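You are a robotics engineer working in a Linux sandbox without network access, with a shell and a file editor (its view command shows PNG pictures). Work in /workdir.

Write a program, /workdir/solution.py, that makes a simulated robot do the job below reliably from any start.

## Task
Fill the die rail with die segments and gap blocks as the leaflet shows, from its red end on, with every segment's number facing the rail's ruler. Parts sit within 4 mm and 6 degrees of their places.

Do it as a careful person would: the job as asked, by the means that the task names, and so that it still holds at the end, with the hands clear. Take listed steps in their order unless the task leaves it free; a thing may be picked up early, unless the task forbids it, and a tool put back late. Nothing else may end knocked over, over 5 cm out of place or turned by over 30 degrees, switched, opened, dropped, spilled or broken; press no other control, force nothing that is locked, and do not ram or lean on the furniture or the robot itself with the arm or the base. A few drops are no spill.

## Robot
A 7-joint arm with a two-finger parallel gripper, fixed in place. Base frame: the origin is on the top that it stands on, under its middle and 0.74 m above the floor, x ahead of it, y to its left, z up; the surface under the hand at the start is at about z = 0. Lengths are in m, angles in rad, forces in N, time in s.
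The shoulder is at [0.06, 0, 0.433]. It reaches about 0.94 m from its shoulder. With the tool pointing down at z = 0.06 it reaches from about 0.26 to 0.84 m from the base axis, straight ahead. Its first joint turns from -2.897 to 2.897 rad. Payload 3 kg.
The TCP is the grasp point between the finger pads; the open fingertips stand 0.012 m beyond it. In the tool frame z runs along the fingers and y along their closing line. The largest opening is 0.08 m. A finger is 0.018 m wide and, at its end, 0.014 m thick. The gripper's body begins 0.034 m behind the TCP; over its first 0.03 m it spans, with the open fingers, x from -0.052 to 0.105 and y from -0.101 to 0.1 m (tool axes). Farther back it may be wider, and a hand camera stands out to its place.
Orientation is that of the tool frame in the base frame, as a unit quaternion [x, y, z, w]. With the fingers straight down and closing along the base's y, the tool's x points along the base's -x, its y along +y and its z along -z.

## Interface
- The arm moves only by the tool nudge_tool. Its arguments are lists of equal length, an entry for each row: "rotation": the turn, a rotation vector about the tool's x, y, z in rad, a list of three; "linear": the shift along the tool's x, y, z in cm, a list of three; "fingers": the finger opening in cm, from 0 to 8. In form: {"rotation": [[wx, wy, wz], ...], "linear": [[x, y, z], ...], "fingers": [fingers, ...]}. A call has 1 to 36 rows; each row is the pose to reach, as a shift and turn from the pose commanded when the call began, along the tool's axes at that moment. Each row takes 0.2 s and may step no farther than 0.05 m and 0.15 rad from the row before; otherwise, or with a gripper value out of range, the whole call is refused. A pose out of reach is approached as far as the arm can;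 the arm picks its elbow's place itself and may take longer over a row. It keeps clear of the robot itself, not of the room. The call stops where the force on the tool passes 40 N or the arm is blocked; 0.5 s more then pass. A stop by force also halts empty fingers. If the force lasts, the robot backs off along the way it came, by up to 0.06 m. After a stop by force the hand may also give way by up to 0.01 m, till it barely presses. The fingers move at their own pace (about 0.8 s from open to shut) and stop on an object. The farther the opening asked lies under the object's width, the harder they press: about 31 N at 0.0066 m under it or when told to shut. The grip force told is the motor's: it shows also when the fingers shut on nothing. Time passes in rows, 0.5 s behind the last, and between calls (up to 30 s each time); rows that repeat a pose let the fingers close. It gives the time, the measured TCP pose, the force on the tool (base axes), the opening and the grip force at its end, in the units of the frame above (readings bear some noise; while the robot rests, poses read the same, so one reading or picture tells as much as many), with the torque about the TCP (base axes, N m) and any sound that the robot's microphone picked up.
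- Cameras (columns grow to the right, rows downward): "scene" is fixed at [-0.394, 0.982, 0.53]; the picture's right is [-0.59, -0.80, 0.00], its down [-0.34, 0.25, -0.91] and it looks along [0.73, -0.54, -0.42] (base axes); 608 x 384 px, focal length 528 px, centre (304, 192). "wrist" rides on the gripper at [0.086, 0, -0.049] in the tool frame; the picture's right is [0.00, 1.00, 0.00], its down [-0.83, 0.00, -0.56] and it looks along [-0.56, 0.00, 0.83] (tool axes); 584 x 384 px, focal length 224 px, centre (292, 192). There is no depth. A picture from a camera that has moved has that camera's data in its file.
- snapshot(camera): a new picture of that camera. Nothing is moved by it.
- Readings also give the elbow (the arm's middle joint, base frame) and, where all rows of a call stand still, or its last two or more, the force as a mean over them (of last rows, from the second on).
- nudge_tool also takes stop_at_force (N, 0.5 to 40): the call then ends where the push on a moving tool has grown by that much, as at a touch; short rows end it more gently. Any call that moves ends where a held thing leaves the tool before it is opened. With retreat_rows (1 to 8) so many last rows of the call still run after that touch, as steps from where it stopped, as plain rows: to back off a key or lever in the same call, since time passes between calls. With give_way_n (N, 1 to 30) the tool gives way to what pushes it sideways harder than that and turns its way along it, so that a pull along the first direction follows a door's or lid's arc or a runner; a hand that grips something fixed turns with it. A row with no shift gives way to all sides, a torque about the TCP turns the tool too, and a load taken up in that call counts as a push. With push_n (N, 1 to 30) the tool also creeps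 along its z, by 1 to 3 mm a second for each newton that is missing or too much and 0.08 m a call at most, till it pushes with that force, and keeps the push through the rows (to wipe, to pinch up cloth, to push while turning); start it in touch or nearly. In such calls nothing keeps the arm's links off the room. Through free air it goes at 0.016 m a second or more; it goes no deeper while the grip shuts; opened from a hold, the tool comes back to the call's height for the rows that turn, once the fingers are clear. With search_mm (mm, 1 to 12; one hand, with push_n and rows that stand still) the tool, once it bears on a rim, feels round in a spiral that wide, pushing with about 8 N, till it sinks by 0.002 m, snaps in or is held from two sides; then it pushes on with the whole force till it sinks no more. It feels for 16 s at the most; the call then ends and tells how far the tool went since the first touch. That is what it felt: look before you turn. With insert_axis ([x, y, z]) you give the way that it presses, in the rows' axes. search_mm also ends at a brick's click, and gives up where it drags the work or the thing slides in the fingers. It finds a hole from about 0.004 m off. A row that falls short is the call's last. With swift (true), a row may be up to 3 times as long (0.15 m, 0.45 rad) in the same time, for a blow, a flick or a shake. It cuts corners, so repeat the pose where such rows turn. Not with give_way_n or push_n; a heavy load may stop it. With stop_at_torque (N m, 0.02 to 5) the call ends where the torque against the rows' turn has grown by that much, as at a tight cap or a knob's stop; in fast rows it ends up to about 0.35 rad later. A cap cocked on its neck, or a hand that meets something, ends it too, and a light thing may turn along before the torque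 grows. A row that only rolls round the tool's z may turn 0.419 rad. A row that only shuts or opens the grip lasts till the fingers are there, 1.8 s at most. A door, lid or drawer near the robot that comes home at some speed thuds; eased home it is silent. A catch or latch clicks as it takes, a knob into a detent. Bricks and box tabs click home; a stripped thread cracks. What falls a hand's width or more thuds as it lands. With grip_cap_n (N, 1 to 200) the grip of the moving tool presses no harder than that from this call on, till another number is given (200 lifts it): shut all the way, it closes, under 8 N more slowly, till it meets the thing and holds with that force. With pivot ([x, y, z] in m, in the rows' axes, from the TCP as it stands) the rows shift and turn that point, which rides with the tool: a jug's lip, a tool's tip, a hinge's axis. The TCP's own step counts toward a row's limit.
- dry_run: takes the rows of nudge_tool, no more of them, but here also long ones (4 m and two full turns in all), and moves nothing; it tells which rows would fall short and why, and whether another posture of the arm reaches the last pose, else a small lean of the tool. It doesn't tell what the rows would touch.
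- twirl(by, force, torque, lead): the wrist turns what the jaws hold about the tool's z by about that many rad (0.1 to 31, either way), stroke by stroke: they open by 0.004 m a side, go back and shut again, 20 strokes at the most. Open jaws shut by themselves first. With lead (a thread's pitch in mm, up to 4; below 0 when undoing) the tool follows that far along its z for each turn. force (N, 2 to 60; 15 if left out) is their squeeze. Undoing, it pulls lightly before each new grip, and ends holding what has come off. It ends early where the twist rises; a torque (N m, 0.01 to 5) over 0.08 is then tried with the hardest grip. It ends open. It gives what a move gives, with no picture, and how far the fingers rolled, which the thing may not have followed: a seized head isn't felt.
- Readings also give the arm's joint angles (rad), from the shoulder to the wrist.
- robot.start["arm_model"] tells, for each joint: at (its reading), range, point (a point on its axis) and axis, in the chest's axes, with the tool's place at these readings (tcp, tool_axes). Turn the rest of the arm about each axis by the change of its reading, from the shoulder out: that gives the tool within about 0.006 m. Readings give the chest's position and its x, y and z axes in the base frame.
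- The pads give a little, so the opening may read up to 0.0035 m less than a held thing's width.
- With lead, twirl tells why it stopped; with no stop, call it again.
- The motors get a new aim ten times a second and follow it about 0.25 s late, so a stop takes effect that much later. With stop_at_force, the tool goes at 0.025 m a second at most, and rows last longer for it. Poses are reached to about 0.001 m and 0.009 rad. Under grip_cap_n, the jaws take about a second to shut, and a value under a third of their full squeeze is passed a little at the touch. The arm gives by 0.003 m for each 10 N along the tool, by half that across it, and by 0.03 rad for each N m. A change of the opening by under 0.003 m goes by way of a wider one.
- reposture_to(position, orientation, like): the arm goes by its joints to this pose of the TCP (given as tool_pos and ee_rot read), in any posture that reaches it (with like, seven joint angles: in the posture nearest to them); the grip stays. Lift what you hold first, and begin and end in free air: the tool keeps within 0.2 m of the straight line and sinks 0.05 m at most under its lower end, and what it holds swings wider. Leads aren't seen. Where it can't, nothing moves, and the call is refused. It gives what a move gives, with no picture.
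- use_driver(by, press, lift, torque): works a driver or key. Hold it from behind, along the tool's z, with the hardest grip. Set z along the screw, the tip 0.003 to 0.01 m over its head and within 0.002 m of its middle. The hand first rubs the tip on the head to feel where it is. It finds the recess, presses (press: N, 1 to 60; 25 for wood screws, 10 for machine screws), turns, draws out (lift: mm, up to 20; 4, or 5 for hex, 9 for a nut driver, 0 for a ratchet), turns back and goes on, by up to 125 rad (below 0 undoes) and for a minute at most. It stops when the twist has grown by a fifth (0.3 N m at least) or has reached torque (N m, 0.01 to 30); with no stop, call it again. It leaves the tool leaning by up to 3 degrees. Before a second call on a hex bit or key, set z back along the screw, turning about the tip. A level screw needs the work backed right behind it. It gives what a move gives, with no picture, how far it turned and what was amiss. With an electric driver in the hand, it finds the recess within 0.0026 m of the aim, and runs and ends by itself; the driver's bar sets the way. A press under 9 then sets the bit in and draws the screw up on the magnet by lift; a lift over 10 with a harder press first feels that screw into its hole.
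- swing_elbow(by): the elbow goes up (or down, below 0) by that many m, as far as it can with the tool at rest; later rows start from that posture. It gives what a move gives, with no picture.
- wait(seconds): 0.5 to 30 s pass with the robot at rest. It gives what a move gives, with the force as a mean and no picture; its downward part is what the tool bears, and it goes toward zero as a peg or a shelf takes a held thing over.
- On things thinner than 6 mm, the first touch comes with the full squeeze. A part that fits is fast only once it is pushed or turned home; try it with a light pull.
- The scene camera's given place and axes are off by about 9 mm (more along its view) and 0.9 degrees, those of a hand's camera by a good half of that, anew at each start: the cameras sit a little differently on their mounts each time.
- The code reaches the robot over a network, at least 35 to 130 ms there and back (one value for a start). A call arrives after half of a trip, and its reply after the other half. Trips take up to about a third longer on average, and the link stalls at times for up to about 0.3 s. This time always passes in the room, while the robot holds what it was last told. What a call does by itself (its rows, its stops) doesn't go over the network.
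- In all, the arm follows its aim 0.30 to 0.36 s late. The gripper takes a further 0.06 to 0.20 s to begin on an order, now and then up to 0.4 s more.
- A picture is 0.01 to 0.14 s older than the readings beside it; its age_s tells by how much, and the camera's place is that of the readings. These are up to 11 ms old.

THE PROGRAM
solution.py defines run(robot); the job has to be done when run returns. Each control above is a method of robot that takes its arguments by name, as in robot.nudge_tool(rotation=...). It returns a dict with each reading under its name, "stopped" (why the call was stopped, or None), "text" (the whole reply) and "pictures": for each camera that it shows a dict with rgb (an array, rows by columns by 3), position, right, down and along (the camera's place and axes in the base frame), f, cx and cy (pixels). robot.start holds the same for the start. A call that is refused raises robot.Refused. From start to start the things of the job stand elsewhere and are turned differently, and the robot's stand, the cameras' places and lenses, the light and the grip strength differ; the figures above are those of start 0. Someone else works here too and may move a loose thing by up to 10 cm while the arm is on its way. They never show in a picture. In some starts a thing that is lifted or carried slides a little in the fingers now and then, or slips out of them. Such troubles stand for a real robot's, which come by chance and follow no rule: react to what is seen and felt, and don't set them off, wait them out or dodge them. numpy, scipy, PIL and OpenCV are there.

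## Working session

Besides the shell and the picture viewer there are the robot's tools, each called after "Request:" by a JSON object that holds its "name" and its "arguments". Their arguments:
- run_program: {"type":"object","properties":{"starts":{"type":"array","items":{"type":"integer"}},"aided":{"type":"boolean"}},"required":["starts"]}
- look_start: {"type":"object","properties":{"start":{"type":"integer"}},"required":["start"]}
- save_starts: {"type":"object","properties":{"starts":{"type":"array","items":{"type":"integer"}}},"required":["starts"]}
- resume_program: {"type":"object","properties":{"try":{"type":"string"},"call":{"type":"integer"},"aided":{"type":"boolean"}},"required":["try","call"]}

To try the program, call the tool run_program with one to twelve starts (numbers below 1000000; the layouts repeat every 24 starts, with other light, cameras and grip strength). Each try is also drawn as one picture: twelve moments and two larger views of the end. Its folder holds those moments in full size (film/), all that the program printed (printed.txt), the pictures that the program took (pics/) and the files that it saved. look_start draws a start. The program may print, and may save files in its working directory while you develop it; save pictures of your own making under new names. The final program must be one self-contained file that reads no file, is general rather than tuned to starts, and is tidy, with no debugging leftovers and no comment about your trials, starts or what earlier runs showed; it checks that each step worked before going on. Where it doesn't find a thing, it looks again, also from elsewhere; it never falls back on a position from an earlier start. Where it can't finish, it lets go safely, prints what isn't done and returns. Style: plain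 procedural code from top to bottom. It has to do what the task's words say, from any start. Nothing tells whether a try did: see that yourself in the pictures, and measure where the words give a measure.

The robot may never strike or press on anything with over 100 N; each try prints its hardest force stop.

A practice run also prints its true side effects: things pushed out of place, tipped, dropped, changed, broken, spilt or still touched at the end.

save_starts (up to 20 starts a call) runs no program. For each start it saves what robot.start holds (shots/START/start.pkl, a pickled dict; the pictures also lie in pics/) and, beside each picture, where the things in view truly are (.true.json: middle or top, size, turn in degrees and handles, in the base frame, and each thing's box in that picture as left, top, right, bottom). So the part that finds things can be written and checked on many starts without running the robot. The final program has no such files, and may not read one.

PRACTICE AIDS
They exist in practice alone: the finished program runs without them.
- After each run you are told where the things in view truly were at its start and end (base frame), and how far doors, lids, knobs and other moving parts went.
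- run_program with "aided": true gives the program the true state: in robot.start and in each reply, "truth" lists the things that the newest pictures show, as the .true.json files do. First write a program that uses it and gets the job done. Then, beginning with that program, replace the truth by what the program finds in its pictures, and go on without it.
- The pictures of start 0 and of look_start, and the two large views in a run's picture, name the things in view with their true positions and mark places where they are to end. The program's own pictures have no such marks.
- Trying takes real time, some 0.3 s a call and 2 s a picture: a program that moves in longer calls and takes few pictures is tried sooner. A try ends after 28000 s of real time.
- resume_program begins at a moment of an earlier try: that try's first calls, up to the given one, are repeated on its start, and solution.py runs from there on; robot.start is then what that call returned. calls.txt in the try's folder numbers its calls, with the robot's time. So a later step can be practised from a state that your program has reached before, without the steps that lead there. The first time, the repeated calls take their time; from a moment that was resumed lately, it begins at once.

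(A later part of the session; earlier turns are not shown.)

View /workdir/runs/025_start1007/pics/443_wrist.png

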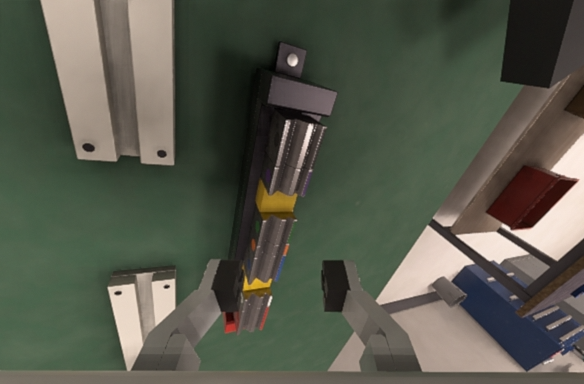

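```bash
cd /workdir && sed -n 1,480p solution.py
```

```text
"""Fill the die rail with die segments and gap blocks as the leaflet shows.

The hand camera finds the rail, the racks, the leaflet and the parts by matching
their shapes, and is calibrated on the way. Each part is then gripped, stood up on
a free spot if need be, measured in the fingers, lowered into the rail and slid home.

Lengths are in mm and poses are 4 x 4 matrices; the robot's units appear only where
it is called. A box is a pose with three half sizes.
"""
from functools import lru_cache
from itertools import product
from types import SimpleNamespace

import cv2
import numpy as np
from scipy.sparse.csgraph import dijkstra
from scipy.spatial.transform import Rotation
from scipy.stats import qmc

X, Y, Z = np.eye(3)


# ---------------------------------------------------------------- poses and boxes

def pose(shift=(0, 0, 0), turn=(0, 0, 0)):
    """Poses from shifts and rotation vectors in degrees; both may be stacks."""
    shift, turn = np.broadcast_arrays(np.asarray(shift, float), np.asarray(turn, float))
    out = np.zeros(shift.shape[:-1] + (4, 4))
    matrices = Rotation.from_rotvec(np.radians(turn).reshape(-1, 3)).as_matrix()
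    out[..., :3, :3] = matrices.reshape(shift.shape + (3,))
    out[..., :3, 3] = shift
    out[..., 3, 3] = 1
    return out


def flat(x, y, yaw, z=0.0):
    """Poses that stand level on the table."""
    x, y, z, yaw = np.broadcast_arrays(x, y, z, yaw)
    return pose(np.stack([x, y, z], -1), yaw[..., None] * Z)


def frame(origin, y_axis, z_axis):
    """Poses with the given z axis and, as near as it can be, the given y axis."""
    origin, y_axis, z_axis = np.broadcast_arrays(origin, y_axis, unit(z_axis))
    x_axis = unit(np.cross(y_axis, z_axis))
    out = pose(origin)
    out[..., :3, :3] = np.stack([x_axis, np.cross(z_axis, x_axis), z_axis], -1)
    return out


def pointing_down(yaw, tilt, roll):
    """Poses with z downward, turned about the vertical and then tilted about their y and their x."""
    return flat(0, 0, yaw) @ pose(turn=np.outer(180 + tilt, Y)) @ pose(turn=np.outer(roll, X))


def inverse(at):
    return np.linalg.inv(at)


def place(at, points):
    """Points given in the frame of a pose, in the frame that the pose is given in."""
    return points @ at[..., :3, :3].swapaxes(-1, -2) + at[..., None, :3, 3]


def length(vectors):
    return np.linalg.norm(vectors, axis=-1)


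def unit(vectors):
    return vectors / np.maximum(length(vectors), 1e-9)[..., None]


def turn_of(at):
    """Rotation vectors of poses, in degrees."""
    vectors = Rotation.from_matrix(at[..., :3, :3].reshape(-1, 3, 3)).as_rotvec(degrees=True)
    return vectors.reshape(at.shape[:-2] + (3,))


def heading(vector):
    return np.degrees(np.arctan2(vector[..., 1], vector[..., 0]))


def bearing(degrees):
    """Level unit vectors with the given headings."""
    angle = np.radians(degrees)
    return np.stack([np.cos(angle), np.sin(angle), 0 * angle], -1)


def combinations(*axes):
    """Every combination of the values, as one array for each axis."""
    return [values.ravel() for values in np.meshgrid(*axes, indexing="ij")]


def boxes(*spans):
    """Boxes from rows of (x0, x1, y0, y1, z0, z1)."""
    spans = np.array(spans, float).reshape(-1, 3, 2)
    return pose(spans.mean(-1)), np.abs(spans[..., 1] - spans[..., 0]) / 2


def joined(groups):
    """Groups of boxes, or other tuples of arrays, as one."""
    return tuple(np.concatenate(column) for column in zip(*groups))


def moved(at, group, grow=0.0):
    """A group of boxes set at a pose and grown on every side."""
    return at @ group[0], group[1] + grow


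def separation(first, first_half, second, second_half, enough):
    """How far pairs of boxes are apart at least; below zero where they overlap."""
    back = first[:, :3, :3].swapaxes(1, 2)
    turn = np.moveaxis(back @ second[:, :3, :3], 0, -1).copy()
    shift = np.moveaxis(back @ (second[:, :3, 3:] - first[:, :3, 3:]), 0, -1).copy()
    size, a, b = np.abs(turn), first_half.T[:, None].copy(), second_half.T[None].copy()
    apart = np.maximum((np.abs(shift) - a - (size * b).sum(1, keepdims=True)).max((0, 1)),
                       (np.abs((turn * shift).sum(0)) - b[0] - (size * a).sum(0)).max(0))
    close = apart < enough
    turn, shift, size, a, b = (values[..., close] for values in (turn, shift, size, a, b))
    one, two = [1, 2, 0], [2, 0, 1]
    edges = (np.abs(shift[two] * turn[one] - shift[one] * turn[two]) - a[one] * size[two] - a[two] * size[one]
             - b[:, one] * size[:, two] - b[:, two] * size[:, one])
    sine = np.sqrt(np.maximum(1 - turn ** 2, 1e-9))
    apart[close] = np.maximum(apart[close], np.where(sine > 0.05, edges / sine, -np.inf).max((0, 1)))
    return apart


def clearance(movers, halves, obstacles, enough=12.0):
    """The least room between each row of boxes and the obstacles, up to enough."""
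    still, still_half = obstacles
    halves = np.broadcast_to(halves, movers.shape[:2] + (3,))
    backs = np.float32(inverse(still)[:, :3]).transpose(2, 1, 0).reshape(4, -1)
    local = (np.float32(movers[..., 3]).reshape(-1, 4) @ backs).reshape(movers.shape[:2] + (3, len(still)))
    outside = (np.maximum(np.abs(local) - np.float32(still_half.T), 0) ** 2).sum(2)
    row, box, other = np.nonzero(outside < (length(halves)[..., None] + enough) ** 2)
    room = np.full(len(movers), float(enough))
    if len(row):
        apart = separation(movers[row, box], halves[row, box], still[other], still_half[other], enough)
        np.minimum.at(room, row, apart)
    return room


def ray_hits(origins, rays, at, half):
    """How many ray lengths away each ray enters the box; infinite where it misses."""
    start = (origins - at[:3, 3]) @ at[:3, :3]
    pace = 1 / (rays @ at[:3, :3] + 1e-12)
    middle, spread = -start * pace, half * np.abs(pace)
    low, high = middle - spread, middle + spread
    enter = np.maximum(np.maximum(low[..., 0], low[..., 1]), low[..., 2])
    leave = np.minimum(np.minimum(high[..., 0], high[..., 1]), high[..., 2])
    return np.where((enter < leave) & (leave > 0), enter, np.inf)


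# ---------------------------------------------------------------- shapes

# Length and label tone (see tones_of) of each kind of part. A part's x runs along its length,
# its z up from the foot of its tang, and its number faces -y.
KINDS = {"orange": (15, (-0.3, -0.12, 0.77)), "teal": (18, (-0.4, 0.08, -0.25)),
         "white": (20, (0.25, -0.19, 0.07)), "purple": (25, (-0.65, -0.67, -0.08)),
         "green": (30, (-0.55, 0.35, 0.04)), "black": (35, (-1.15, -0.15, 0.06)),
         "blue": (40, (-0.75, -0.22, -0.46)), "pink": (45, (0.07, -0.51, 0.22)),
         "red": (50, (-0.85, -0.67, 0.67)), "gap": (25, (-0.15, 0.37, 0.82))}
DARK_INK = "orange", "white", "pink"
HALF_WIDTH, TANG = 16.0, 12.0
RAIL_ROOM, RAIL_TOP, RACK_TOP = 268.0, 35.0, 21.0
BOARD = pose((0, 0, 6), 60 * X)
BOARD_WIDTH, BOARD_HEIGHT = 420.0, 300.0
SKIN_PATCH, RIM_PITCH = 7.0, 2.5
# The turns in which a part can rest: upright, on a side, on an end, leaning or on its crest.
RESTING = np.array([0 * X, 90 * X, -90 * X, 90 * Y, -90 * Y, 49 * X, -49 * X, 180 * X])
SIDES = unit(np.array([way for way in product(range(-3, 4), repeat=3) if max(np.abs(way)) == 3], float))


def block(y0, y1, z0, z1):
    return [(y0, z0), (y1, z0), (y1, z1), (y0, z1)]


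def grooved(half_width, top, half_groove, floor):
    return [(-half_width, 0), (half_width, 0), (half_width, top), (half_groove, top),
            (half_groove, floor), (-half_groove, floor), (-half_groove, top), (-half_width, top)]


def sides_of(profile):
    """The corners, sides and outward normals of a profile (y, z) that runs anticlockwise."""
    corners = np.insert(np.array(profile, float), 0, 0, 1)
    sides = np.roll(corners, -1, 0) - corners
    return corners, sides, unit(np.cross(sides, X))


def rim_of(pitch, *prisms):
    """Points on the edges of prisms (profile, x0, x1), each with its edge's way and two faces."""
    rows = []
    for profile, start, end in prisms:
        corners, sides, normals = sides_of(profile)
        for corner, side, normal, before in zip(corners, sides, normals, np.roll(normals, 1, 0)):
            for x, way, other in ((start, (end - start) * X, before), (start, side, -X), (end, side, X)):
                count = min(int(length(way) / pitch) + 1, 24)
                rows += [(corner + x * X + way * (k + 0.5) / count, unit(way), normal, other)
                         for k in range(count)]
    return np.array(rows)


def rail_shape():
    """The rail: x runs from the inner face of its red end, and its ruler faces -y."""
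    ends = [(-20, 0), (RAIL_ROOM, RAIL_ROOM + 20)]
    return SimpleNamespace(
        rim=rim_of(4, (grooved(25.7, RAIL_TOP, 8.2, RAIL_TOP - TANG), 0, RAIL_ROOM),
                   *[(block(-26, 26, 0, 49.3), *end) for end in ends]),
        solid=boxes((0, RAIL_ROOM, -26, -7.5, 0, RAIL_TOP), (0, RAIL_ROOM, 7.5, 26, 0, RAIL_TOP),
                    (-42, RAIL_ROOM + 42, -13, 13, 0, 8), *[(*end, -26, 26, 0, 49.5) for end in ends]))


def rack_shape():
    """A rack: x runs along its groove, from its middle."""
    return SimpleNamespace(
        rim=rim_of(4, (grooved(30, RACK_TOP, 7.7, RACK_TOP - TANG), -200, 200)),
        solid=boxes((-200, 200, -30, -7.5, 0, RACK_TOP), (-200, 200, 7.5, 30, 0, RACK_TOP),
                    (-200, 200, -7.5, 7.5, 0, RACK_TOP - TANG)))


def leaflet_shape():
    """The leaning board: x runs along its lower edge, and its print faces -y."""
    half, top = BOARD_WIDTH / 2, place(BOARD, BOARD_HEIGHT * Y[None])[0]
    return SimpleNamespace(
        rim=rim_of(4, ([(0, 6), (3.5, 4), top[1:] + (3.5, -2), top[1:]], -half, half)),
        solid=joined([moved(BOARD, boxes((-half, half, 0, BOARD_HEIGHT, -5, 0))),
                      boxes((-half, half, 5, 193, 0, 6))]))


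@lru_cache
def part_shape(kind):
    """A part's edges and boxes, and points spread over its skin with their normals and paints."""
    half = KINDS[kind][0] / 2
    crest = [(16, 30), (-16, 30)] if kind == "gap" else \
        [(16, 42), (13, 42), (6, 35), (-1, 42), (-5, 42), (-9, 38), (-13, 42), (-16, 42)]
    profile = [(-6.5, 0), (6.5, 0), (6.5, TANG), (16, TANG), *crest, (-16, TANG), (-6.5, TANG)]
    top = crest[0][1]
    corners, sides, normals = sides_of(profile)
    spread = qmc.Halton(2, scramble=False).random(2000)[1:]
    marks = np.concatenate([[0], np.cumsum(length(sides))])
    round_it, along = (spread[:int(2 * half * marks[-1] / SKIN_PATCH)] * (marks[-1], 2 * half)).T
    side = np.searchsorted(marks, round_it) - 1
    walls = corners[side] + unit(sides[side]) * (round_it - marks[side])[:, None] + np.outer(along - half, X)
    cap = spread[:int(32 * top / SKIN_PATCH)] * (32, top) - (16, 0)
    cap = np.array([(0, *point) for point in cap if cv2.pointPolygonTest(np.float32(profile), point, False) > 0])
    groups = [(walls, normals[side]), (cap + half * X, 0 * cap + X), (cap - half * X, 0 * cap - X)]
    order = np.argsort(np.concatenate([np.linspace(0, 1, len(points)) for points, _ in groups]))
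    skin, facing = (column[order] for column in joined(groups))
    x, y, z = skin.T
    painted = (y < -13) & (z > 16) & (facing[:, 0] == 0) | (y > 15.9) & (np.hypot(x, z - 32.5) < 5.5)
    core = boxes((-half, half, -16, 16, TANG, min(top, 35)), (-half, half, -6.5, 6.5, 0, TANG))
    rim = rim_of(RIM_PITCH, (profile, -half, half))
    rim = rim[np.argsort(spread[:len(rim), 0])]
    skin_seen, rim_seen = (np.all([np.isinf(ray_hits(points, SIDES[:, None], *box)) for box in zip(*core)], 0)
                           for points in (skin + 0.3 * facing, rim[:, 0] + 0.3 * (rim[:, 2] + rim[:, 3])))
    corners = np.concatenate([corners + half * X, corners - half * X])
    rests = pose(turn=RESTING) @ pose(-0.55 * top * Z)
    return SimpleNamespace(
        half=half, core=core, rim=rim, rim_seen=rim_seen & ((rim[:, 2:] @ SIDES.T).max(1).T > 0.12),
        solid=boxes((-half, half, -16, 16, TANG, top), (-half, half, -6.5, 6.5, 0, TANG)),
        jaws=boxes((-half, half, -16, 16, TANG, min(top, 39)), (-half, half, -16, 16, TANG, top),
                   (-half, half, -6.5, 6.5, 0, top)), weight_at=0.55 * top * Z,
        corners=corners, rests=pose(-place(rests, corners)[..., 2].min(1, keepdims=True) * Z) @ rests,
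        skin=skin, facing=facing, painted=painted | (kind == "gap"), skin_seen=skin_seen)


RAIL, RACK, LEAFLET = rail_shape(), rack_shape(), leaflet_shape()
# The red end and the table under the mat, in the rail's frame.
RED_END, TABLE = boxes((-22, 2, -28, 28, 0, 52)), boxes((-480, 748, -328, 505, -1, 0))


# ---------------------------------------------------------------- the arm

SHOULDER = np.array([60.0, 0, 433])
ARM_LENGTH, WRIST_OFFSET, WRIST_BACK = 718.0, 88.0, 207.0
STAND = boxes((-200, 148, -140, 215, 68, 100), (-110, 110, -110, 110, 0, 68),
              (-100, 135, -80, 80, 100, 240), (-10, 130, -75, 75, 240, 500),
              (-205, -125, 125, 205, 100, 1500))
HAND = joined([boxes((-23, 23, -103, 103, -116, -33), (-54, -20, -24, 24, -90, -43),
                     (20, 92, -9, 9, -105, -68), (-48, 48, -48, 48, -295, -116),
                     (0, 80, -98, -20, -165, -116)),
               moved(pose((98, 0, -67), -34 * Y), boxes((-17, 17, -17, 17, -17, 17)))])
PAD_WIDTH, PAD_TOP, PAD_TIP = 9.0, -11.0, 12.0
WIDEST = 80.0


def layer(height):
    """All that lies on the table up to a height, as one box."""
    return boxes((-2000, 2000, -2000, 2000, -200, height))


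def finger_boxes(opening):
    """The boxes of both fingers in the tool frame, for one opening or a stack of them."""
    spans = [(-PAD_WIDTH, PAD_WIDTH, 0, 15.5, PAD_TOP, PAD_TIP),
             (-10, 10, 9, 22, -19, PAD_TOP), (-11, 11, 13, 29, -34, -19)]
    middles, halves = boxes(*spans)
    middles = middles[:, :3, 3] + np.asarray(opening)[..., None, None] / 2 * Y
    return pose(np.concatenate([middles, middles * (1, -1, 1)], -2)), np.tile(halves, (2, 1))


def arm_from(start):
    """The arm's joints and the boxes round its links, from the model that the robot gives."""
    model = start["arm_model"]
    chest = np.array(start["chest position"]) * 1000
    points, axes = np.array(model["point"]) * 1000 + chest, unit(np.array(model["axis"]))
    tool = frame(np.array(model["tcp"]) * 1000 + chest, *np.array(model["tool_axes"])[1:])
    forearm = frame(points[5], axes[5], axes[4])
    wrist = frame(points[5], axes[5], axes[6])
    reach = place(inverse(wrist), points[6:])[0, 0]
    links = joined([moved(frame(points[3], axes[3], axes[2]), boxes((-95, 95, -110, 110, -150, 75))),
                    moved(forearm, boxes((-70, 70, -70, 70, -400, -150),
                                         (-62, 62, -15, 135, -230, 62))),
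                    moved(wrist, boxes((min(reach, 0) - 58, max(reach, 0) + 58, -62, 58, -90, 58)))])
    low, high = np.array(model["range"]).T
    return SimpleNamespace(zero=np.array(model["at"]), points=points, axes=axes, tool=tool,
                           low=low, high=high, links=links, carriers=[2, 4, 4, 5])


def link_frames(arm, joints):
    """How each link has moved from its place in the model, for a stack of postures."""
    angle = (joints - arm.zero)[..., None, None]
    cross = np.cross(np.eye(3), arm.axes[:, None])
    steps = np.zeros(joints.shape + (4, 4))
    steps[..., :3, :3] = np.eye(3) + np.sin(angle) * cross + (1 - np.cos(angle)) * cross @ cross
    steps[..., :3, 3] = arm.points - (steps[..., :3, :3] @ arm.points[..., None])[..., 0]
    steps[..., 3, 3] = 1
    for joint in range(1, 7):
        steps[..., joint, :, :] = steps[..., joint - 1, :, :] @ steps[..., joint, :, :]
    return steps


def tool_at(arm, joints):
    return link_frames(arm, joints)[..., 6, :, :] @ arm.tool


def solve_joints(arm, targets, joints, rounds=22, tidy=0.25):
    """Postures that reach the targets, found from the given ones, and which of them do."""
    low, high = arm.low + 0.04, arm.high - 0.04
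    low[3] = 0.55
    joints = np.clip(joints, low, high)
    for count in range(rounds + 1):
        frames = link_frames(arm, joints)
        tool = frames[:, 6] @ arm.tool
        turn = targets[:, :3, :3] @ tool[:, :3, :3].swapaxes(1, 2)
        spin = turn[:, [2, 0, 1], [1, 2, 0]] - turn[:, [1, 2, 0], [2, 0, 1]]
        angle = np.arctan2(length(spin), np.einsum("nii->n", turn) - 1)
        miss = np.concatenate([(targets[:, :3, 3] - tool[:, :3, 3]) / 300, unit(spin) * angle[:, None]], 1)
        if count == rounds:
            return joints, length(miss) < 0.003
        axes = (frames[..., :3, :3] @ arm.axes[..., None])[..., 0]
        points = (frames[..., :3, :3] @ arm.points[..., None])[..., 0] + frames[..., :3, 3]
        slope = np.concatenate([np.cross(axes, tool[:, None, :3, 3] - points) / 300, axes], 2)
        wish = np.maximum(low + 0.3 - joints, 0) - np.maximum(joints - high + 0.3, 0)
        wish[:, 3] *= joints[:, 3] > 1.5
        wish[:, [2, 4]] -= joints[:, [2, 4]] * (0.25, 0.1)
        wish *= 4 * tidy * (count < rounds - 6)
        free = np.ones_like(joints)
        for _ in range(2):
            used = slope * free[..., None]
            rest = miss - np.einsum("nji,nj->ni", used, wish)
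            force = np.linalg.solve(used.swapaxes(1, 2) @ used + 3e-4 * np.eye(6), rest[..., None])
            step = (used @ force)[..., 0] + wish * free
            free = free * ~(((joints >= high) & (step > 0)) | ((joints <= low) & (step < 0)))
        step *= np.minimum(1, 0.5 / (np.abs(step).max(1, keepdims=True) + 1e-9))
        joints = np.clip(joints + step, low, high)


def strain(arm, joints):
    """How awkward postures are: the elbow swung out, or a joint near its end."""
    room = np.minimum(joints - arm.low, arm.high - joints)
    return (np.abs(joints[:, 2]) * 0.6 + np.abs(joints[:, 4]) * 0.2
            + 6 * np.maximum(0.25 - room, 0).sum(1) + 2 * np.maximum(0.9 - joints[:, 3], 0))


def in_reach(targets):
    """Which tool poses the arm is long enough for."""
    shoulder = place(inverse(targets), SHOULDER[None])[:, 0]
    return np.hypot(shoulder[:, 2] + WRIST_BACK, length(shoulder[:, :2]) - WRIST_OFFSET) < ARM_LENGTH


def postures(arm, targets):
    """The easiest elbow-up posture for each target and its strain; infinite if there is none."""
    best, cost = np.tile(arm.zero, (len(targets), 1)), np.full(len(targets), np.inf)
    wrist = place(targets, -WRIST_BACK * Z[None])[:, 0] - SHOULDER
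    side = np.radians(heading(wrist))
    stretch = np.clip((length(wrist[:, :2]) - 300) / 500, 0, 1)
    roll = side - np.radians(heading(targets[:, :3, 1]) - 90)
    roll = (roll - arm.low[6] + 0.28) % (2 * np.pi) + arm.low[6] - 0.28
    for swing in (0, 0.9, -0.9):
        todo = np.nonzero((cost > 0.8) & in_reach(targets))[0]
        if not len(todo):
            break
        seeds = np.array([0, 0.3, swing, 2.7, 0, 0.3, 0]) + np.outer(stretch[todo], (0, 1, 0, -1.7, 0, 0.8, 0))
        seeds[:, 0], seeds[:, 6] = side[todo] - swing, roll[todo]
        joints, found = solve_joints(arm, targets[todo], seeds)
        found &= (np.abs(joints[:, 2]) < 1.7) & (np.abs(joints[:, 1]) < 1.6)
        effort = np.where(found, strain(arm, joints), np.inf)
        better = effort < cost[todo]
        best[todo[better]], cost[todo[better]] = joints[better], effort[better]
    return best, cost


def hand_room(tools, opening, obstacles, load=None, enough=12.0):
    """The room round the hand, its fingers and the boxes that it holds, at each tool pose."""
    fingers, halves = finger_boxes(opening)
    room = np.minimum(clearance(tools[:, None] @ fingers, halves, obstacles, enough),
                      clearance(tools[:, None] @ HAND[0], HAND[1], obstacles, enough))
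    if load is not None:
        room = np.minimum(room, clearance(tools[:, None] @ load[0], load[1], obstacles, enough))
    return room


def arm_room(arm, joints, obstacles):
    """The room round the arm's links, in each of the postures."""
    frames = link_frames(arm, joints)[:, arm.carriers]
    return clearance(frames @ arm.links[0], arm.links[1], obstacles)


# ---------------------------------------------------------------- moving

def note(world, reply):
    """Take over the readings of a reply."""
    world.tool = pose(np.array(reply["tool_pos"]) * 1000,
                      Rotation.from_quat(reply["ee_rot"]).as_rotvec(degrees=True))
    world.joints = np.array(reply["joint angles"])
    world.gap = reply["finger_gap"] * 1000


def arrived(world, target, reply):
    """Whether a move ended at its target. The next one counts from there, or else from where it stopped."""
    note(world, reply)
    there = not reply["stopped"] and length(world.tool[:3, 3] - target[:3, 3]) < 6
    world.aim = target if there else world.tool
    return there


def raised(at, height):
    return pose(np.multiply.outer(height, Z)) @ at


def glide(world, target, step=20.0, **options):
    """Move the tool straight to a pose nearby; true if it got there."""
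    way = inverse(world.aim) @ target
    shift, turn = way[:3, 3], np.radians(turn_of(way))
    rows = min(int(max(length(shift) / step, length(turn) / 0.1)) + 1, 35)
    shares = np.minimum(np.arange(1, rows + 2) / rows, 1)[:, None]
    return arrived(world, target, world.robot.nudge_tool(
        rotation=(shares * turn).tolist(), linear=(shares * shift / 10).tolist(),
        fingers=[world.opening / 10] * len(shares), **options))


def set_fingers(world, opening):
    world.opening = float(opening)
    note(world, world.robot.nudge_tool(rotation=[[0, 0, 0]] * 3, linear=[[0, 0, 0]] * 3,
                                       fingers=[world.opening / 10] * 3))


def still_holding(world):
    return world.gap > world.width - 6


def load_of(world):
    """The boxes of the part in the hand, in the tool frame."""
    return None if world.held is None else moved(world.hold, world.held.shape.solid)


def room_at(world, joints, obstacles):
    """The room round the whole arm and its load, in each of the postures."""
    opening = world.opening if world.held is None else world.gap
    return np.minimum(hand_room(tool_at(world.arm, joints), opening, obstacles, load_of(world)),
                      arm_room(world.arm, joints, obstacles))


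def way_between(first, last, step):
    return np.linspace(first, last, int(np.abs(last - first).max() / step) + 2)


def stopovers(world, goal):
    """Postures to go round obstacles by: up and back from both ends of a way, and just clear or drawn in along it."""
    seeds, targets = [], []
```

```bash
cd /workdir && sed -n 481,930p solution.py
```

```text
    for index, joints in enumerate(np.linspace(world.joints, goal, 6)):
        tool = tool_at(world.arm, joints)
        outward = unit((tool[:3, 3] - SHOULDER) * (1, 1, 0))
        spots = SHOULDER * (1, 1, 0) + np.outer((310, 370, 460, 370), outward) + np.outer((250, 180, 170, 420), Z)
        targets += list(frame(spots, tool[:3, 1], -Z))
        room = hand_room(tool[None], world.opening, layer(world.floor), load_of(world), 300)[0]
        targets += [raised(tool, 25 - room)]
        if index in (0, 5):
            shifts = np.array([(40, 0), (110, 0), (240, 0), (25, -50), (60, -130)]) @ [Z, outward]
            targets += list(pose(shifts) @ tool) + list(tool @ pose(np.outer((-50, -130), Z)))
        seeds += [joints] * (len(targets) - len(seeds))
    found, good = solve_joints(world.arm, np.array(targets), np.array(seeds))
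    return found[good]


def route(world, goal):
    """The shortest clear way to a posture, low if a part is carried, as a list of postures; None if there is none."""
    obstacles = joined([world.walls, layer(world.floor)])
    nodes = np.concatenate([[world.joints, goal], stopovers(world, goal)])
    needed = np.minimum(room_at(world, nodes, obstacles) - 3, 8)
    useful = (needed > 5) | (np.arange(len(nodes)) < 2)
    nodes, needed = nodes[useful], needed[useful]
    costs = np.abs(nodes[:, None] - nodes) @ (1, 1.5, 0.6, 1.2, 0.3, 0.4, 0.2) + 0.1
    if world.held is not None:
        costs += np.maximum(tool_at(world.arm, nodes)[:, 2, 3] - 140, 0) / 120
    checked = set()
    while True:
        before = dijkstra(costs, indices=1, return_predecessors=True)[1]
        if before[0] < 0:
            return None
        way = [0]
        while way[-1] != 1:
            way.append(before[way[-1]])
        legs = [leg for leg in zip(way, way[1:]) if leg not in checked]
        if not legs:
            return nodes[way[1:]]
        for a, b in legs:
            checked.add((a, b))
            if room_at(world, way_between(nodes[a], nodes[b], 0.02), obstacles).min() < min(needed[[a, b]]):
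                costs[a, b] = costs[b, a] = np.inf


def travel(world, goal):
    """Go to a posture by a clear way, in short and gentle hops if a part is carried; true if it was reached."""
    if np.abs(goal - world.joints).max() < 0.03:
        return True
    way = route(world, goal)
    if way is None:
        return False
    for stop in way:
        hops = (np.abs(stop - world.joints) / (0.8, 0.5, 0.8, 0.6, 1.2, 0.9, 3)).max()
        if world.held is not None:
            track = tool_at(world.arm, np.linspace(world.joints, stop, 9))[:, :3, 3]
            hops = max(hops, length(np.diff(track, axis=0)).sum() / 90)
        for joints in np.linspace(world.joints, stop, int(hops) + 2)[1:]:
            target = tool_at(world.arm, joints)
            try:
                reply = world.robot.reposture_to(
                    position=(target[:3, 3] / 1000).tolist(), like=joints.tolist(),
                    orientation=Rotation.from_matrix(target[:3, :3]).as_quat().tolist())
            except world.robot.Refused:
                return False
            if not arrived(world, target, reply) or world.held is not None and not still_holding(world):
                return False
    return True


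# ---------------------------------------------------------------- pictures

MAT = np.array([4.4, 0.245, -0.03], np.float32)
HAND_ROWS = 3


def tones_of(rgb):
    """Colours as brightness, greenness and warmth, all logarithmic."""
    mixing = np.array([[0.3, -0.5, 0.5], [0.5, 1, 0], [0.2, -0.5, -0.5]], np.float32)
    return np.log(np.asarray(rgb, np.float32) + 4) @ mixing


def view_from(world, picture):
    """A picture of the hand camera, with the tone that the mat has in it."""
    given = frame(np.array(picture["position"]) * 1000, np.array(picture["down"]), np.array(picture["along"]))
    rgb = cv2.GaussianBlur(np.array(picture["rgb"], np.float32), (0, 0), 0.6)
    tones = tones_of(rgb)
    mat = (np.abs(tones[..., 1] - MAT[1]) < 0.07) & (np.abs(tones[..., 2]) < 0.17)
    if mat.mean() > 0.04:
        world.mat = np.median(tones[mat], 0)
    return SimpleNamespace(given=given, at=given @ world.mount, rgb=rgb, mat=world.mat,
                           focal=picture["f"], centre=np.array([picture["cx"], picture["cy"]]) - 0.5,
                           size=np.array(rgb.shape[1::-1]) - (0, HAND_ROWS),
                           fingers=moved(world.tool, finger_boxes(world.gap), 2))


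def project(view, points):
    """The pixels and depths of points."""
    local = (points - view.at[:3, 3]) @ view.at[:3, :3]
    depth = np.maximum(local[..., 2], 1)
    return local[..., :2] * (view.focal / depth[..., None]) + view.centre, depth


def in_frame(view, pixels, border=3):
    return ((pixels > border) & (pixels < view.size - 1 - border)).all(-1)


def sample(image, pixels):
    """The image's values at a table of pixels."""
    return cv2.remap(image, pixels.astype(np.float32), None, cv2.INTER_LINEAR, borderMode=cv2.BORDER_REPLICATE)


def tones_at(view, pixels):
    """The tones at a table of pixels, against the mat's."""
    return tones_of(sample(view.rgb, pixels)) - view.mat


def unhidden(eye, points, obstacles, slack=2.0):
    """Which points can be seen from the eye."""
    rays, free = points - eye, np.ones(points.shape[:-1], bool)
    limit = 1 - slack / length(rays)
    for at, half in zip(*obstacles):
        free &= ray_hits(eye, rays, at, half) > limit
    return free


def shows_all(view, points, obstacles):
    """Whether a picture shows every one of the points."""
    return (in_frame(view, project(view, points)[0])
            & unhidden(view.at[:3, 3], points, joined([obstacles, view.fingers]))).all()


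def solids(things, grow=0.0):
    """The boxes of some things, in the base frame."""
    return joined([moved(thing.at, thing.shape.solid, grow) for thing in things])


def visible_rim(view, thing, obstacles):
    """The thing's edge points that the view shows."""
    rim = thing.shape.rim
    points = place(thing.at, rim[:, 0])
    toward = unit(place(inverse(thing.at), view.at[None, :3, 3]) - rim[:, 0])
    shown = ((rim[:, 2:] * toward[:, None]).sum(-1).max(1) > 0.12) & in_frame(view, project(view, points)[0], 4)
    if shown.any():
        shown[shown] = unhidden(view.at[:3, 3], points[shown], joined([obstacles, view.fingers]))
    return rim[shown]


def edge_misses(view, at, rim, reach):
    """How many pixels off the picture's edges lie from the rim, how clear they are, and how
    many pixels each rim point goes that way for a millimetre along each axis."""
    points = place(at, rim[:, 0])
    pixels, depth = project(view, points)
    across = unit(project(view, points + rim[:, 1] @ at[:3, :3].T)[0] - pixels)[:, ::-1] * (1, -1)
    steps = np.arange(-reach - 1, reach + 1.1, 0.5)
    colours = sample(view.rgb, pixels[:, None] + steps[:, None] * across[:, None])
    change = length(colours[:, 2:] - colours[:, :-2])
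    before, middle, after = change[:, :-2], change[:, 1:-1], change[:, 2:]
    peaks = np.sqrt(middle) * (middle >= before) * (middle > after) * np.exp(-(steps[2:-2] / reach) ** 2)
    best = np.arange(len(rim)), peaks.argmax(1)
    between = (after - before)[best] / (4 * middle - 2 * before - 2 * after + 1e-3)[best]
    clear = np.clip((middle[best] - 4) / 16, 0, 1) * (peaks[best] > 0)
    inward = -((pixels - view.centre) * across).sum(1)
    slope = np.column_stack([across * view.focal, inward]) / depth[:, None] @ view.at[:3, :3].T
    return steps[2:-2][best[1]] + 0.5 * np.clip(between, -1, 1), clear, points, slope


def edge_support(thing, views, obstacles):
    """The share of the thing's visible rim that has an edge on it in the pictures."""
    hits = [np.zeros(8)]
    for view in views:
        rim = visible_rim(view, thing, obstacles)
        if len(rim):
            miss, clear = edge_misses(view, thing.at, rim, 2.5)[:2]
            hits.append((np.abs(miss) < 1.2) & (clear > 0.1))
    return np.concatenate(hits).mean()


def motion_slopes(about, points, slope):
    """The pixels gone for a shift (mm) and a turn (degrees) along the axes of a pose."""
    local = slope @ about[:3, :3]
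    return np.hstack([local, np.radians(np.cross(place(inverse(about), points), local))])


def fit_edges(world, things, views, obstacles, reaches, play=(5, 5, 0, 0, 0, 3), axes=None, calibrate=False):
    """Shift the things, and the camera on its mount if asked, till their edges meet the pictures'."""
    scale = np.concatenate([np.tile(play, len(things)), np.repeat((2.0, 0.3), 3) * calibrate])
    pairs = [(view, index, visible_rim(view, thing, obstacles))
             for view in views for index, thing in enumerate(things)]
    for reach in reaches:
        pivots = [pose(thing.at[:3, 3]) @ (np.eye(4) if axes is None else pose(turn=turn_of(axes))) for thing in things]
        normal, pull = np.eye(len(scale)), np.zeros(len(scale))
        for view, index, rim in pairs:
            if len(rim):
                miss, clear, points, slope = edge_misses(view, things[index].at, rim, reach)
                rows = np.zeros((len(rim), len(scale)))
                rows[:, 6 * index:6 * index + 6] = motion_slopes(pivots[index], points, slope)
                rows[:, -6:] = -motion_slopes(view.at, points, slope)
                rows *= scale
                weight = clear / (1 + (2.5 * miss / reach) ** 2)
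                normal += (rows.T * weight) @ rows
                pull += (rows.T * weight) @ miss
        steps = pose(*(np.linalg.solve(normal, pull) * scale * 1.3).reshape(-1, 2, 3).swapaxes(0, 1))
        for thing, pivot, step in zip(things, pivots, steps):
            thing.at = pivot @ step @ inverse(pivot) @ thing.at
        world.mount = world.mount @ steps[-1]
        for view in world.views:
            view.at = view.given @ world.mount


def take_picture(world):
    view = view_from(world, world.robot.snapshot(camera="wrist")["pictures"]["wrist"])
    world.views.append(view)
    return view


def scenery(world):
    """The boxes of all that is fixed."""
    return joined([STAND] + [solids([thing]) for thing in world.fixtures])


def shows(world, view, points, within):
    """Which of the points a picture shows from above and from near enough."""
    pixels, depth = project(view, points)
    good = (depth < within) & in_frame(view, pixels, 25) & (unit(view.at[:3, 3] - points)[:, 2] > 0.5)
    if good.any():
        good[good] = unhidden(view.at[:3, 3], points[good], joined([scenery(world), view.fingers]), 40)
    return good


def views_of(world, point, within):
    """The pictures that show a point, the newest first and only one from each side."""
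    views = []
    for view in world.views[::-1]:
        way = unit(view.at[:3, 3] - point)
        if shows(world, view, point[None], within)[0] \
                and all(way @ unit(other.at[:3, 3] - point) < 0.98 for other in views):
            views.append(view)
    return views


def look_at(world, point, distance, earlier=(), facing=Z, slant=28.0):
    """Take a picture of a point from a side that the earlier pictures lack; true if it was taken."""
    yaw, tilt, roll = combinations(np.arange(0, 360, 30.0), (-18.0, 0, 15, 30), (-20.0, 0, 20))
    tools = pointing_down(yaw, tilt, roll)
    back = -tools[:, :3, :3] @ unit(world.camera[:3, 2] - 0.12 * world.camera[:3, 1])
    eyes = point + distance * back
    tools[:, :3, 3] = eyes - tools[:, :3, :3] @ world.camera[:3, 3]
    known = np.array([unit(view.at[:3, 3] - point) for view in earlier] + [-Z])
    fresh = np.degrees(np.arccos(np.clip(back @ known.T, -1, 1))).min(1)
    merit = (np.minimum(fresh, 45) / 25 - np.abs(np.degrees(np.arccos(back @ facing)) - slant) / 30
             - length(turn_of(inverse(world.tool) @ tools)) / 400 - np.abs(roll) / 150)
    obstacles = joined([world.walls, layer(world.floor)])
    usable = (fresh > 12) & (hand_room(tools, world.opening, obstacles, load_of(world)) > 11)
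    usable &= unhidden(eyes, np.broadcast_to(point, eyes.shape), scenery(world), 25)
    order = [index for index in np.argsort(-merit) if usable[index]]
    for first in range(0, len(order), 20):
        batch = order[first:first + 20]
        joints, effort = postures(world.arm, tools[batch])
        for best in np.argsort(effort - merit[batch])[:4]:
            if effort[best] < 1.2 and room_at(world, joints[best:best + 1], obstacles)[0] > 11 \
                    and travel(world, joints[best]):
                take_picture(world)
                return True
    return False


def cover(world, points, distance, count):
    """See to it that so many pictures show each point from about that near."""
    tries = np.zeros(len(points), int)
    while True:
        reach = distance * 1.3 ** np.maximum(tries - count, 0)
        seen = sum((shows(world, view, points, 1.25 * reach) for view in world.views), 0 * tries)
        wanting = np.nonzero((seen < count) & (tries < count + 3))[0]
        if not len(wanting):
            return
        first = wanting[0]
        group = wanting[length(points[wanting] - points[first]) < (0.8 * distance if tries[first] < count else 1)]
        tries[first] += 1
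        look_at(world, points[group].mean(0), reach[first], views_of(world, points[first], 1.25 * reach[first]))


# ---------------------------------------------------------------- rail, racks and leaflet

CELL = 5.0
LEAFLET_TOP, PARTS_TOP = 275.0, 66.0
GREEN, WHITE, DARK, RED = range(4)
# How each fixture looks from above: a height, and patches (look, x0, x1, y0, y1) at that height.
RAIL_LOOK = 36, [(DARK, 10, 280, -15, 15), (RED, -17, -3, -15, 15), (GREEN, -20, 290, -75, -45),
                 (GREEN, -20, 290, 45, 75)]
RACK_LOOK = 21, [(WHITE, -200, -150, -25, 25), (WHITE, -150, 150, -25, 25), (WHITE, 150, 200, -25, 25),
                 (GREEN, -200, 200, 40, 60), (GREEN, -200, 200, -60, -40),
                 (GREEN, 205, 245, -40, 40), (GREEN, -245, -205, -40, 40)]
LEAFLET_LOOK = 10, [(WHITE, -205, -150, 5, 30), (WHITE, -150, 150, 5, 25), (WHITE, 150, 205, 5, 30),
                    (GREEN, -210, -70, -30, -5), (GREEN, -70, 70, -30, -5), (GREEN, 70, 210, -30, -5),
                    (GREEN, 220, 260, -5, 20), (GREEN, -260, -220, -5, 20), (WHITE, -130, 130, 70, 110)]


def table_map(views, middle, span, height):
    """How green, white, dark and red the table looks from above."""
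    steps = np.arange(-span, span + 1, CELL)
    points = middle * (1, 1, 0) + np.stack(np.meshgrid(steps, steps, [height]), -1)[:, :, 0]
    total, weights = np.zeros(points.shape[:2] + (4,)), np.zeros(points.shape[:2])
    for view in views:
        pixels = project(view, points)[0]
        bright, green, warm = np.moveaxis(tones_at(view, pixels), -1, 0)
        mat = (np.hypot(green, warm) < 0.1) & (bright < 0.6)
        red = (warm > 0.22) & (green < -0.45)
        looks = np.stack([mat, ~mat & (bright > 0.25), ~mat & ~red & (bright < 0.3), red], -1)
        seen = in_frame(view, pixels)
        seen[seen] = unhidden(view.at[:3, 3], points[seen], view.fingers)
        weight = seen * (300 / length(points - view.at[:3, 3])) ** 4
        total += looks * weight[..., None]
        weights += weight
    return ((total + 0.3e-4) / (weights[..., None] + 1e-4)).astype(np.float32)


def find_fixtures(views, middle, shape, pattern, count=1):
    """The fixtures of one shape that the pictures show round a point; count of them at most."""
    height, patches = pattern
    looks = table_map(views, middle, 680, height)
    size, found = len(looks), []
    for yaw in range(0, 360, 3):
        turn = cv2.getRotationMatrix2D((size // 2, size // 2), yaw, 1)
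        turned = cv2.split(cv2.warpAffine(looks, turn, (size, size)))
        score = np.zeros((size, size), np.float32)
        for look, x0, x1, y0, y1 in patches:
            mean = cv2.blur(turned[look], (int((x1 - x0) / CELL) | 1, int((y1 - y0) / CELL) | 1))
            shift = np.array([[1, 0, -(x0 + x1) / 2 / CELL], [0, 1, -(y0 + y1) / 2 / CELL]])
            score += np.log(cv2.warpAffine(mean, shift, (size, size)) + 0.03)
        for _ in range(count):
            _, best, _, cell = cv2.minMaxLoc(score)
            cv2.circle(score, cell, int(120 / CELL), -99, -1)
            at = flat(middle[0], middle[1], float(yaw)) @ flat(*(np.array(cell) - size // 2) * CELL, 0.0)
            found.append((np.exp(best / len(patches)), at))
    poses = []
    for score, at in sorted(found, key=lambda entry: -entry[0]):
        if score > 0.78 and all(length(at[:3, 3] - other[:3, 3]) > 300 for other in poses):
            poses.append(at)
    return [SimpleNamespace(shape=shape, at=at) for at in poses[:count]]


def find_rail(world):
    """Look over the table from high up, beginning where the room's camera looks, till the rail is found."""
    scene = world.robot.start["pictures"]["scene"]
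    eye, along = np.array(scene["position"]) * 1000, np.array(scene["along"])
    middle = eye + along * (100 - eye[2]) / along[2]
    glide(world, raised(world.tool, max(370 - world.tool[2, 3], 0)), 30)
    for offsets, radius in (((15, -25), 440), ((-65, 0, 50), 380), ((40, 0, -40, -90), 560)):
        for outward in bearing(heading(middle - SHOULDER) + np.array(offsets)):
            spot = SHOULDER * (1, 1, 0) + radius * outward + 360 * Z
            joints, effort = postures(world.arm, frame(spot, np.cross(Z, outward), -Z - 0.3 * outward)[None])
            if np.isfinite(effort[0]) and travel(world, joints[0]):
                take_picture(world)
        for rail in find_fixtures(world.views, middle, RAIL, RAIL_LOOK):
            return rail
    raise RuntimeError("the rail can't be found")


def bench(world, lengthwise, crosswise, height=20.0):
    """A grid of points laid out from the middle of the rail."""
    grid = combinations(RAIL_ROOM / 2 + np.asarray(lengthwise), crosswise, height)
    return place(world.rail.at, np.column_stack(grid))


def set_walls(world):
    """Keep the arm off its stand, the leaflet and all that lies behind the leaflet."""
    back = place(inverse(world.rail.at) @ world.leaflet.at, 193 * Y[None])[0, 1]
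    world.walls = joined([STAND, solids([world.leaflet], 5),
                          moved(world.rail.at, boxes((-2000, 2000, back, back + 200, 0, 2000)))])


def fit_fixtures(world, reaches):
    fit_edges(world, world.fixtures, world.views, solids(world.fixtures, -0.6), reaches, calibrate=True)
    set_walls(world)


def survey(world):
    """Find and measure the rail, the leaflet and the racks, and calibrate the camera on them."""
    world.rail = find_rail(world)
    for count, crosswise in ((2, [130]), (3, [200]), (5, [50, 280])):
        cover(world, bench(world, np.linspace(-420, 420, 5), crosswise), 400, count)
        middle = bench(world, 0, 150)[0]
        leaflets = find_fixtures(world.views, middle, LEAFLET, LEAFLET_LOOK)
        world.racks = find_fixtures(world.views, middle, RACK, RACK_LOOK, 2)
        if leaflets and len(world.racks) == 2:
            world.leaflet, world.fixtures = leaflets[0], [world.rail] + leaflets + world.racks
            fit_fixtures(world, (12, 12, 10, 10, 8, 8, 6, 6, 4, 4, 3, 3, 2))
            if min(edge_support(thing, world.views, solids(world.fixtures, -0.6)) for thing in world.fixtures) > 0.62:
                break
    else:
        raise RuntimeError("the leaflet or a rack can't be found")
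    world.floor = PARTS_TOP
    cover(world, bench(world, (-130, 0, 130), 0, RAIL_TOP), 170, 2)
    fit_fixtures(world, (4, 3, 3, 2, 2, 1.5, 1.5, 1.5))


# ---------------------------------------------------------------- loose parts

# Tones against the mat's, each as a mean and a spread.
MAT_TONE = (-0.2, 0, 0), (0.3, 0.022, 0.016)
STEEL_TONE = (0.05, -0.24, 0.065), (0.45, 0.03, 0.025)
MIRROR_TONE = (-0.45, -0.085, 0.03), (0.28, 0.045, 0.02)
RACK_TONE = (0.9, -0.22, 0.07), (0.22, 0.02, 0.02)
RAIL_TONE = (-0.2, -0.28, 0.03), (0.35, 0.022, 0.02)
SHADE_TONE = (-1.4, -0.05, 0), (0.4, 0.08, 0.05)
TOP_LIGHT = 0.85
PATCH, CLOSE = 70, 170.0
# The least evidence of a part, and the lead in merit that settles a doubt.
FAINT, LEAD_IN_MERIT = 1.6, 1.3
BENCH_LENGTH, BENCH_WIDTH, HEIGHTS = np.arange(-606, 607, 6.0), np.arange(-318, 481, 6.0), (14, 29, 41, 54)


def likeness(tones, mean, spread):
    """How densely a tone with that mean and spread falls on the given ones."""
    offsets = (tones - np.float32(mean)) / np.float32(spread)
    return np.exp(-0.5 * np.einsum("...i,...i", offsets, offsets)) / np.float32(np.prod(spread))


def paint_likeness(tones, kind, light):
    """How like a kind's paint the tones are, be it pure or blurred with the steel round it."""
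    paint, grey = np.array(KINDS[kind][1]) + light * X, np.array(STEEL_TONE[0])
    hue = 0.03 + 0.1 * length((paint - grey)[1:])
    pale = paint + (0, 0.4, 0.4) * (grey - paint)
    return 300 * hue ** 2 * (2 * likeness(tones, paint, (0.3, hue, hue)) + likeness(tones, pale, (0.3, hue, hue)))


def evidence(world, view, pixels, known):
    """How much better than the bare bench a part explains a table of pixels.

    There is a layer for a part's sides and one for its top: first for steel, then for each
    paint. With them comes the depth from which on the known things hide the rest."""
    eye, tones = view.at[:3, 3], tones_at(view, pixels)
    rays = np.insert((pixels - view.centre) / view.focal, 2, 1, -1) @ view.at[:3, :3].T
    groups = [moved(world.rail.at, TABLE), solids(world.racks, 1), solids([world.rail], 1),
              joined([STAND, view.fingers, solids(known + [world.leaflet], 2), moved(world.rail.at, RED_END)])]
    depths = np.array([np.min([ray_hits(eye, rays, *box) for box in zip(*group)], 0) for group in groups])
    behind, depth = depths.argmin(0), np.minimum(depths.min(0), 1e4)
    mat, steel, mirror, rack = (likeness(tones, *tone) for tone in (MAT_TONE, STEEL_TONE, MIRROR_TONE, RACK_TONE))
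    dark, height = likeness(tones, *RAIL_TONE) + likeness(tones, *SHADE_TONE), eye[2] + depth * rays[..., 2]
    on_rack = rack + 0.3 * mirror + steel * np.where(height > RACK_TOP, 0.1, 1)
    on_rail = dark + 0.3 * mirror + steel * np.where(height > RAIL_TOP, 0.15, 1)
    bare = mat + np.choose(behind, [0.1 * mirror, on_rack, on_rail, 0])
    layers = [(steel + mirror + mat) / 2 + dark * (behind == 2), steel + 0.2 * rack]
    layers += [paint_likeness(tones, kind, light) + 0.01 * steel for kind in KINDS for light in (0, TOP_LIGHT)]
    usable = (behind < 3) & (depth < 1e4) & in_frame(view, pixels, 0)
    return np.float32((np.log((np.array(layers) + 10) / (bare + 10)) - 0.3) * usable), depth


def patch_of(world, view, spot, known):
    """The evidence and the run of the edges in the piece of a picture round a spot."""
    middle, depth = project(view, spot)
    pitch = max(view.focal / depth, 0.7)
```

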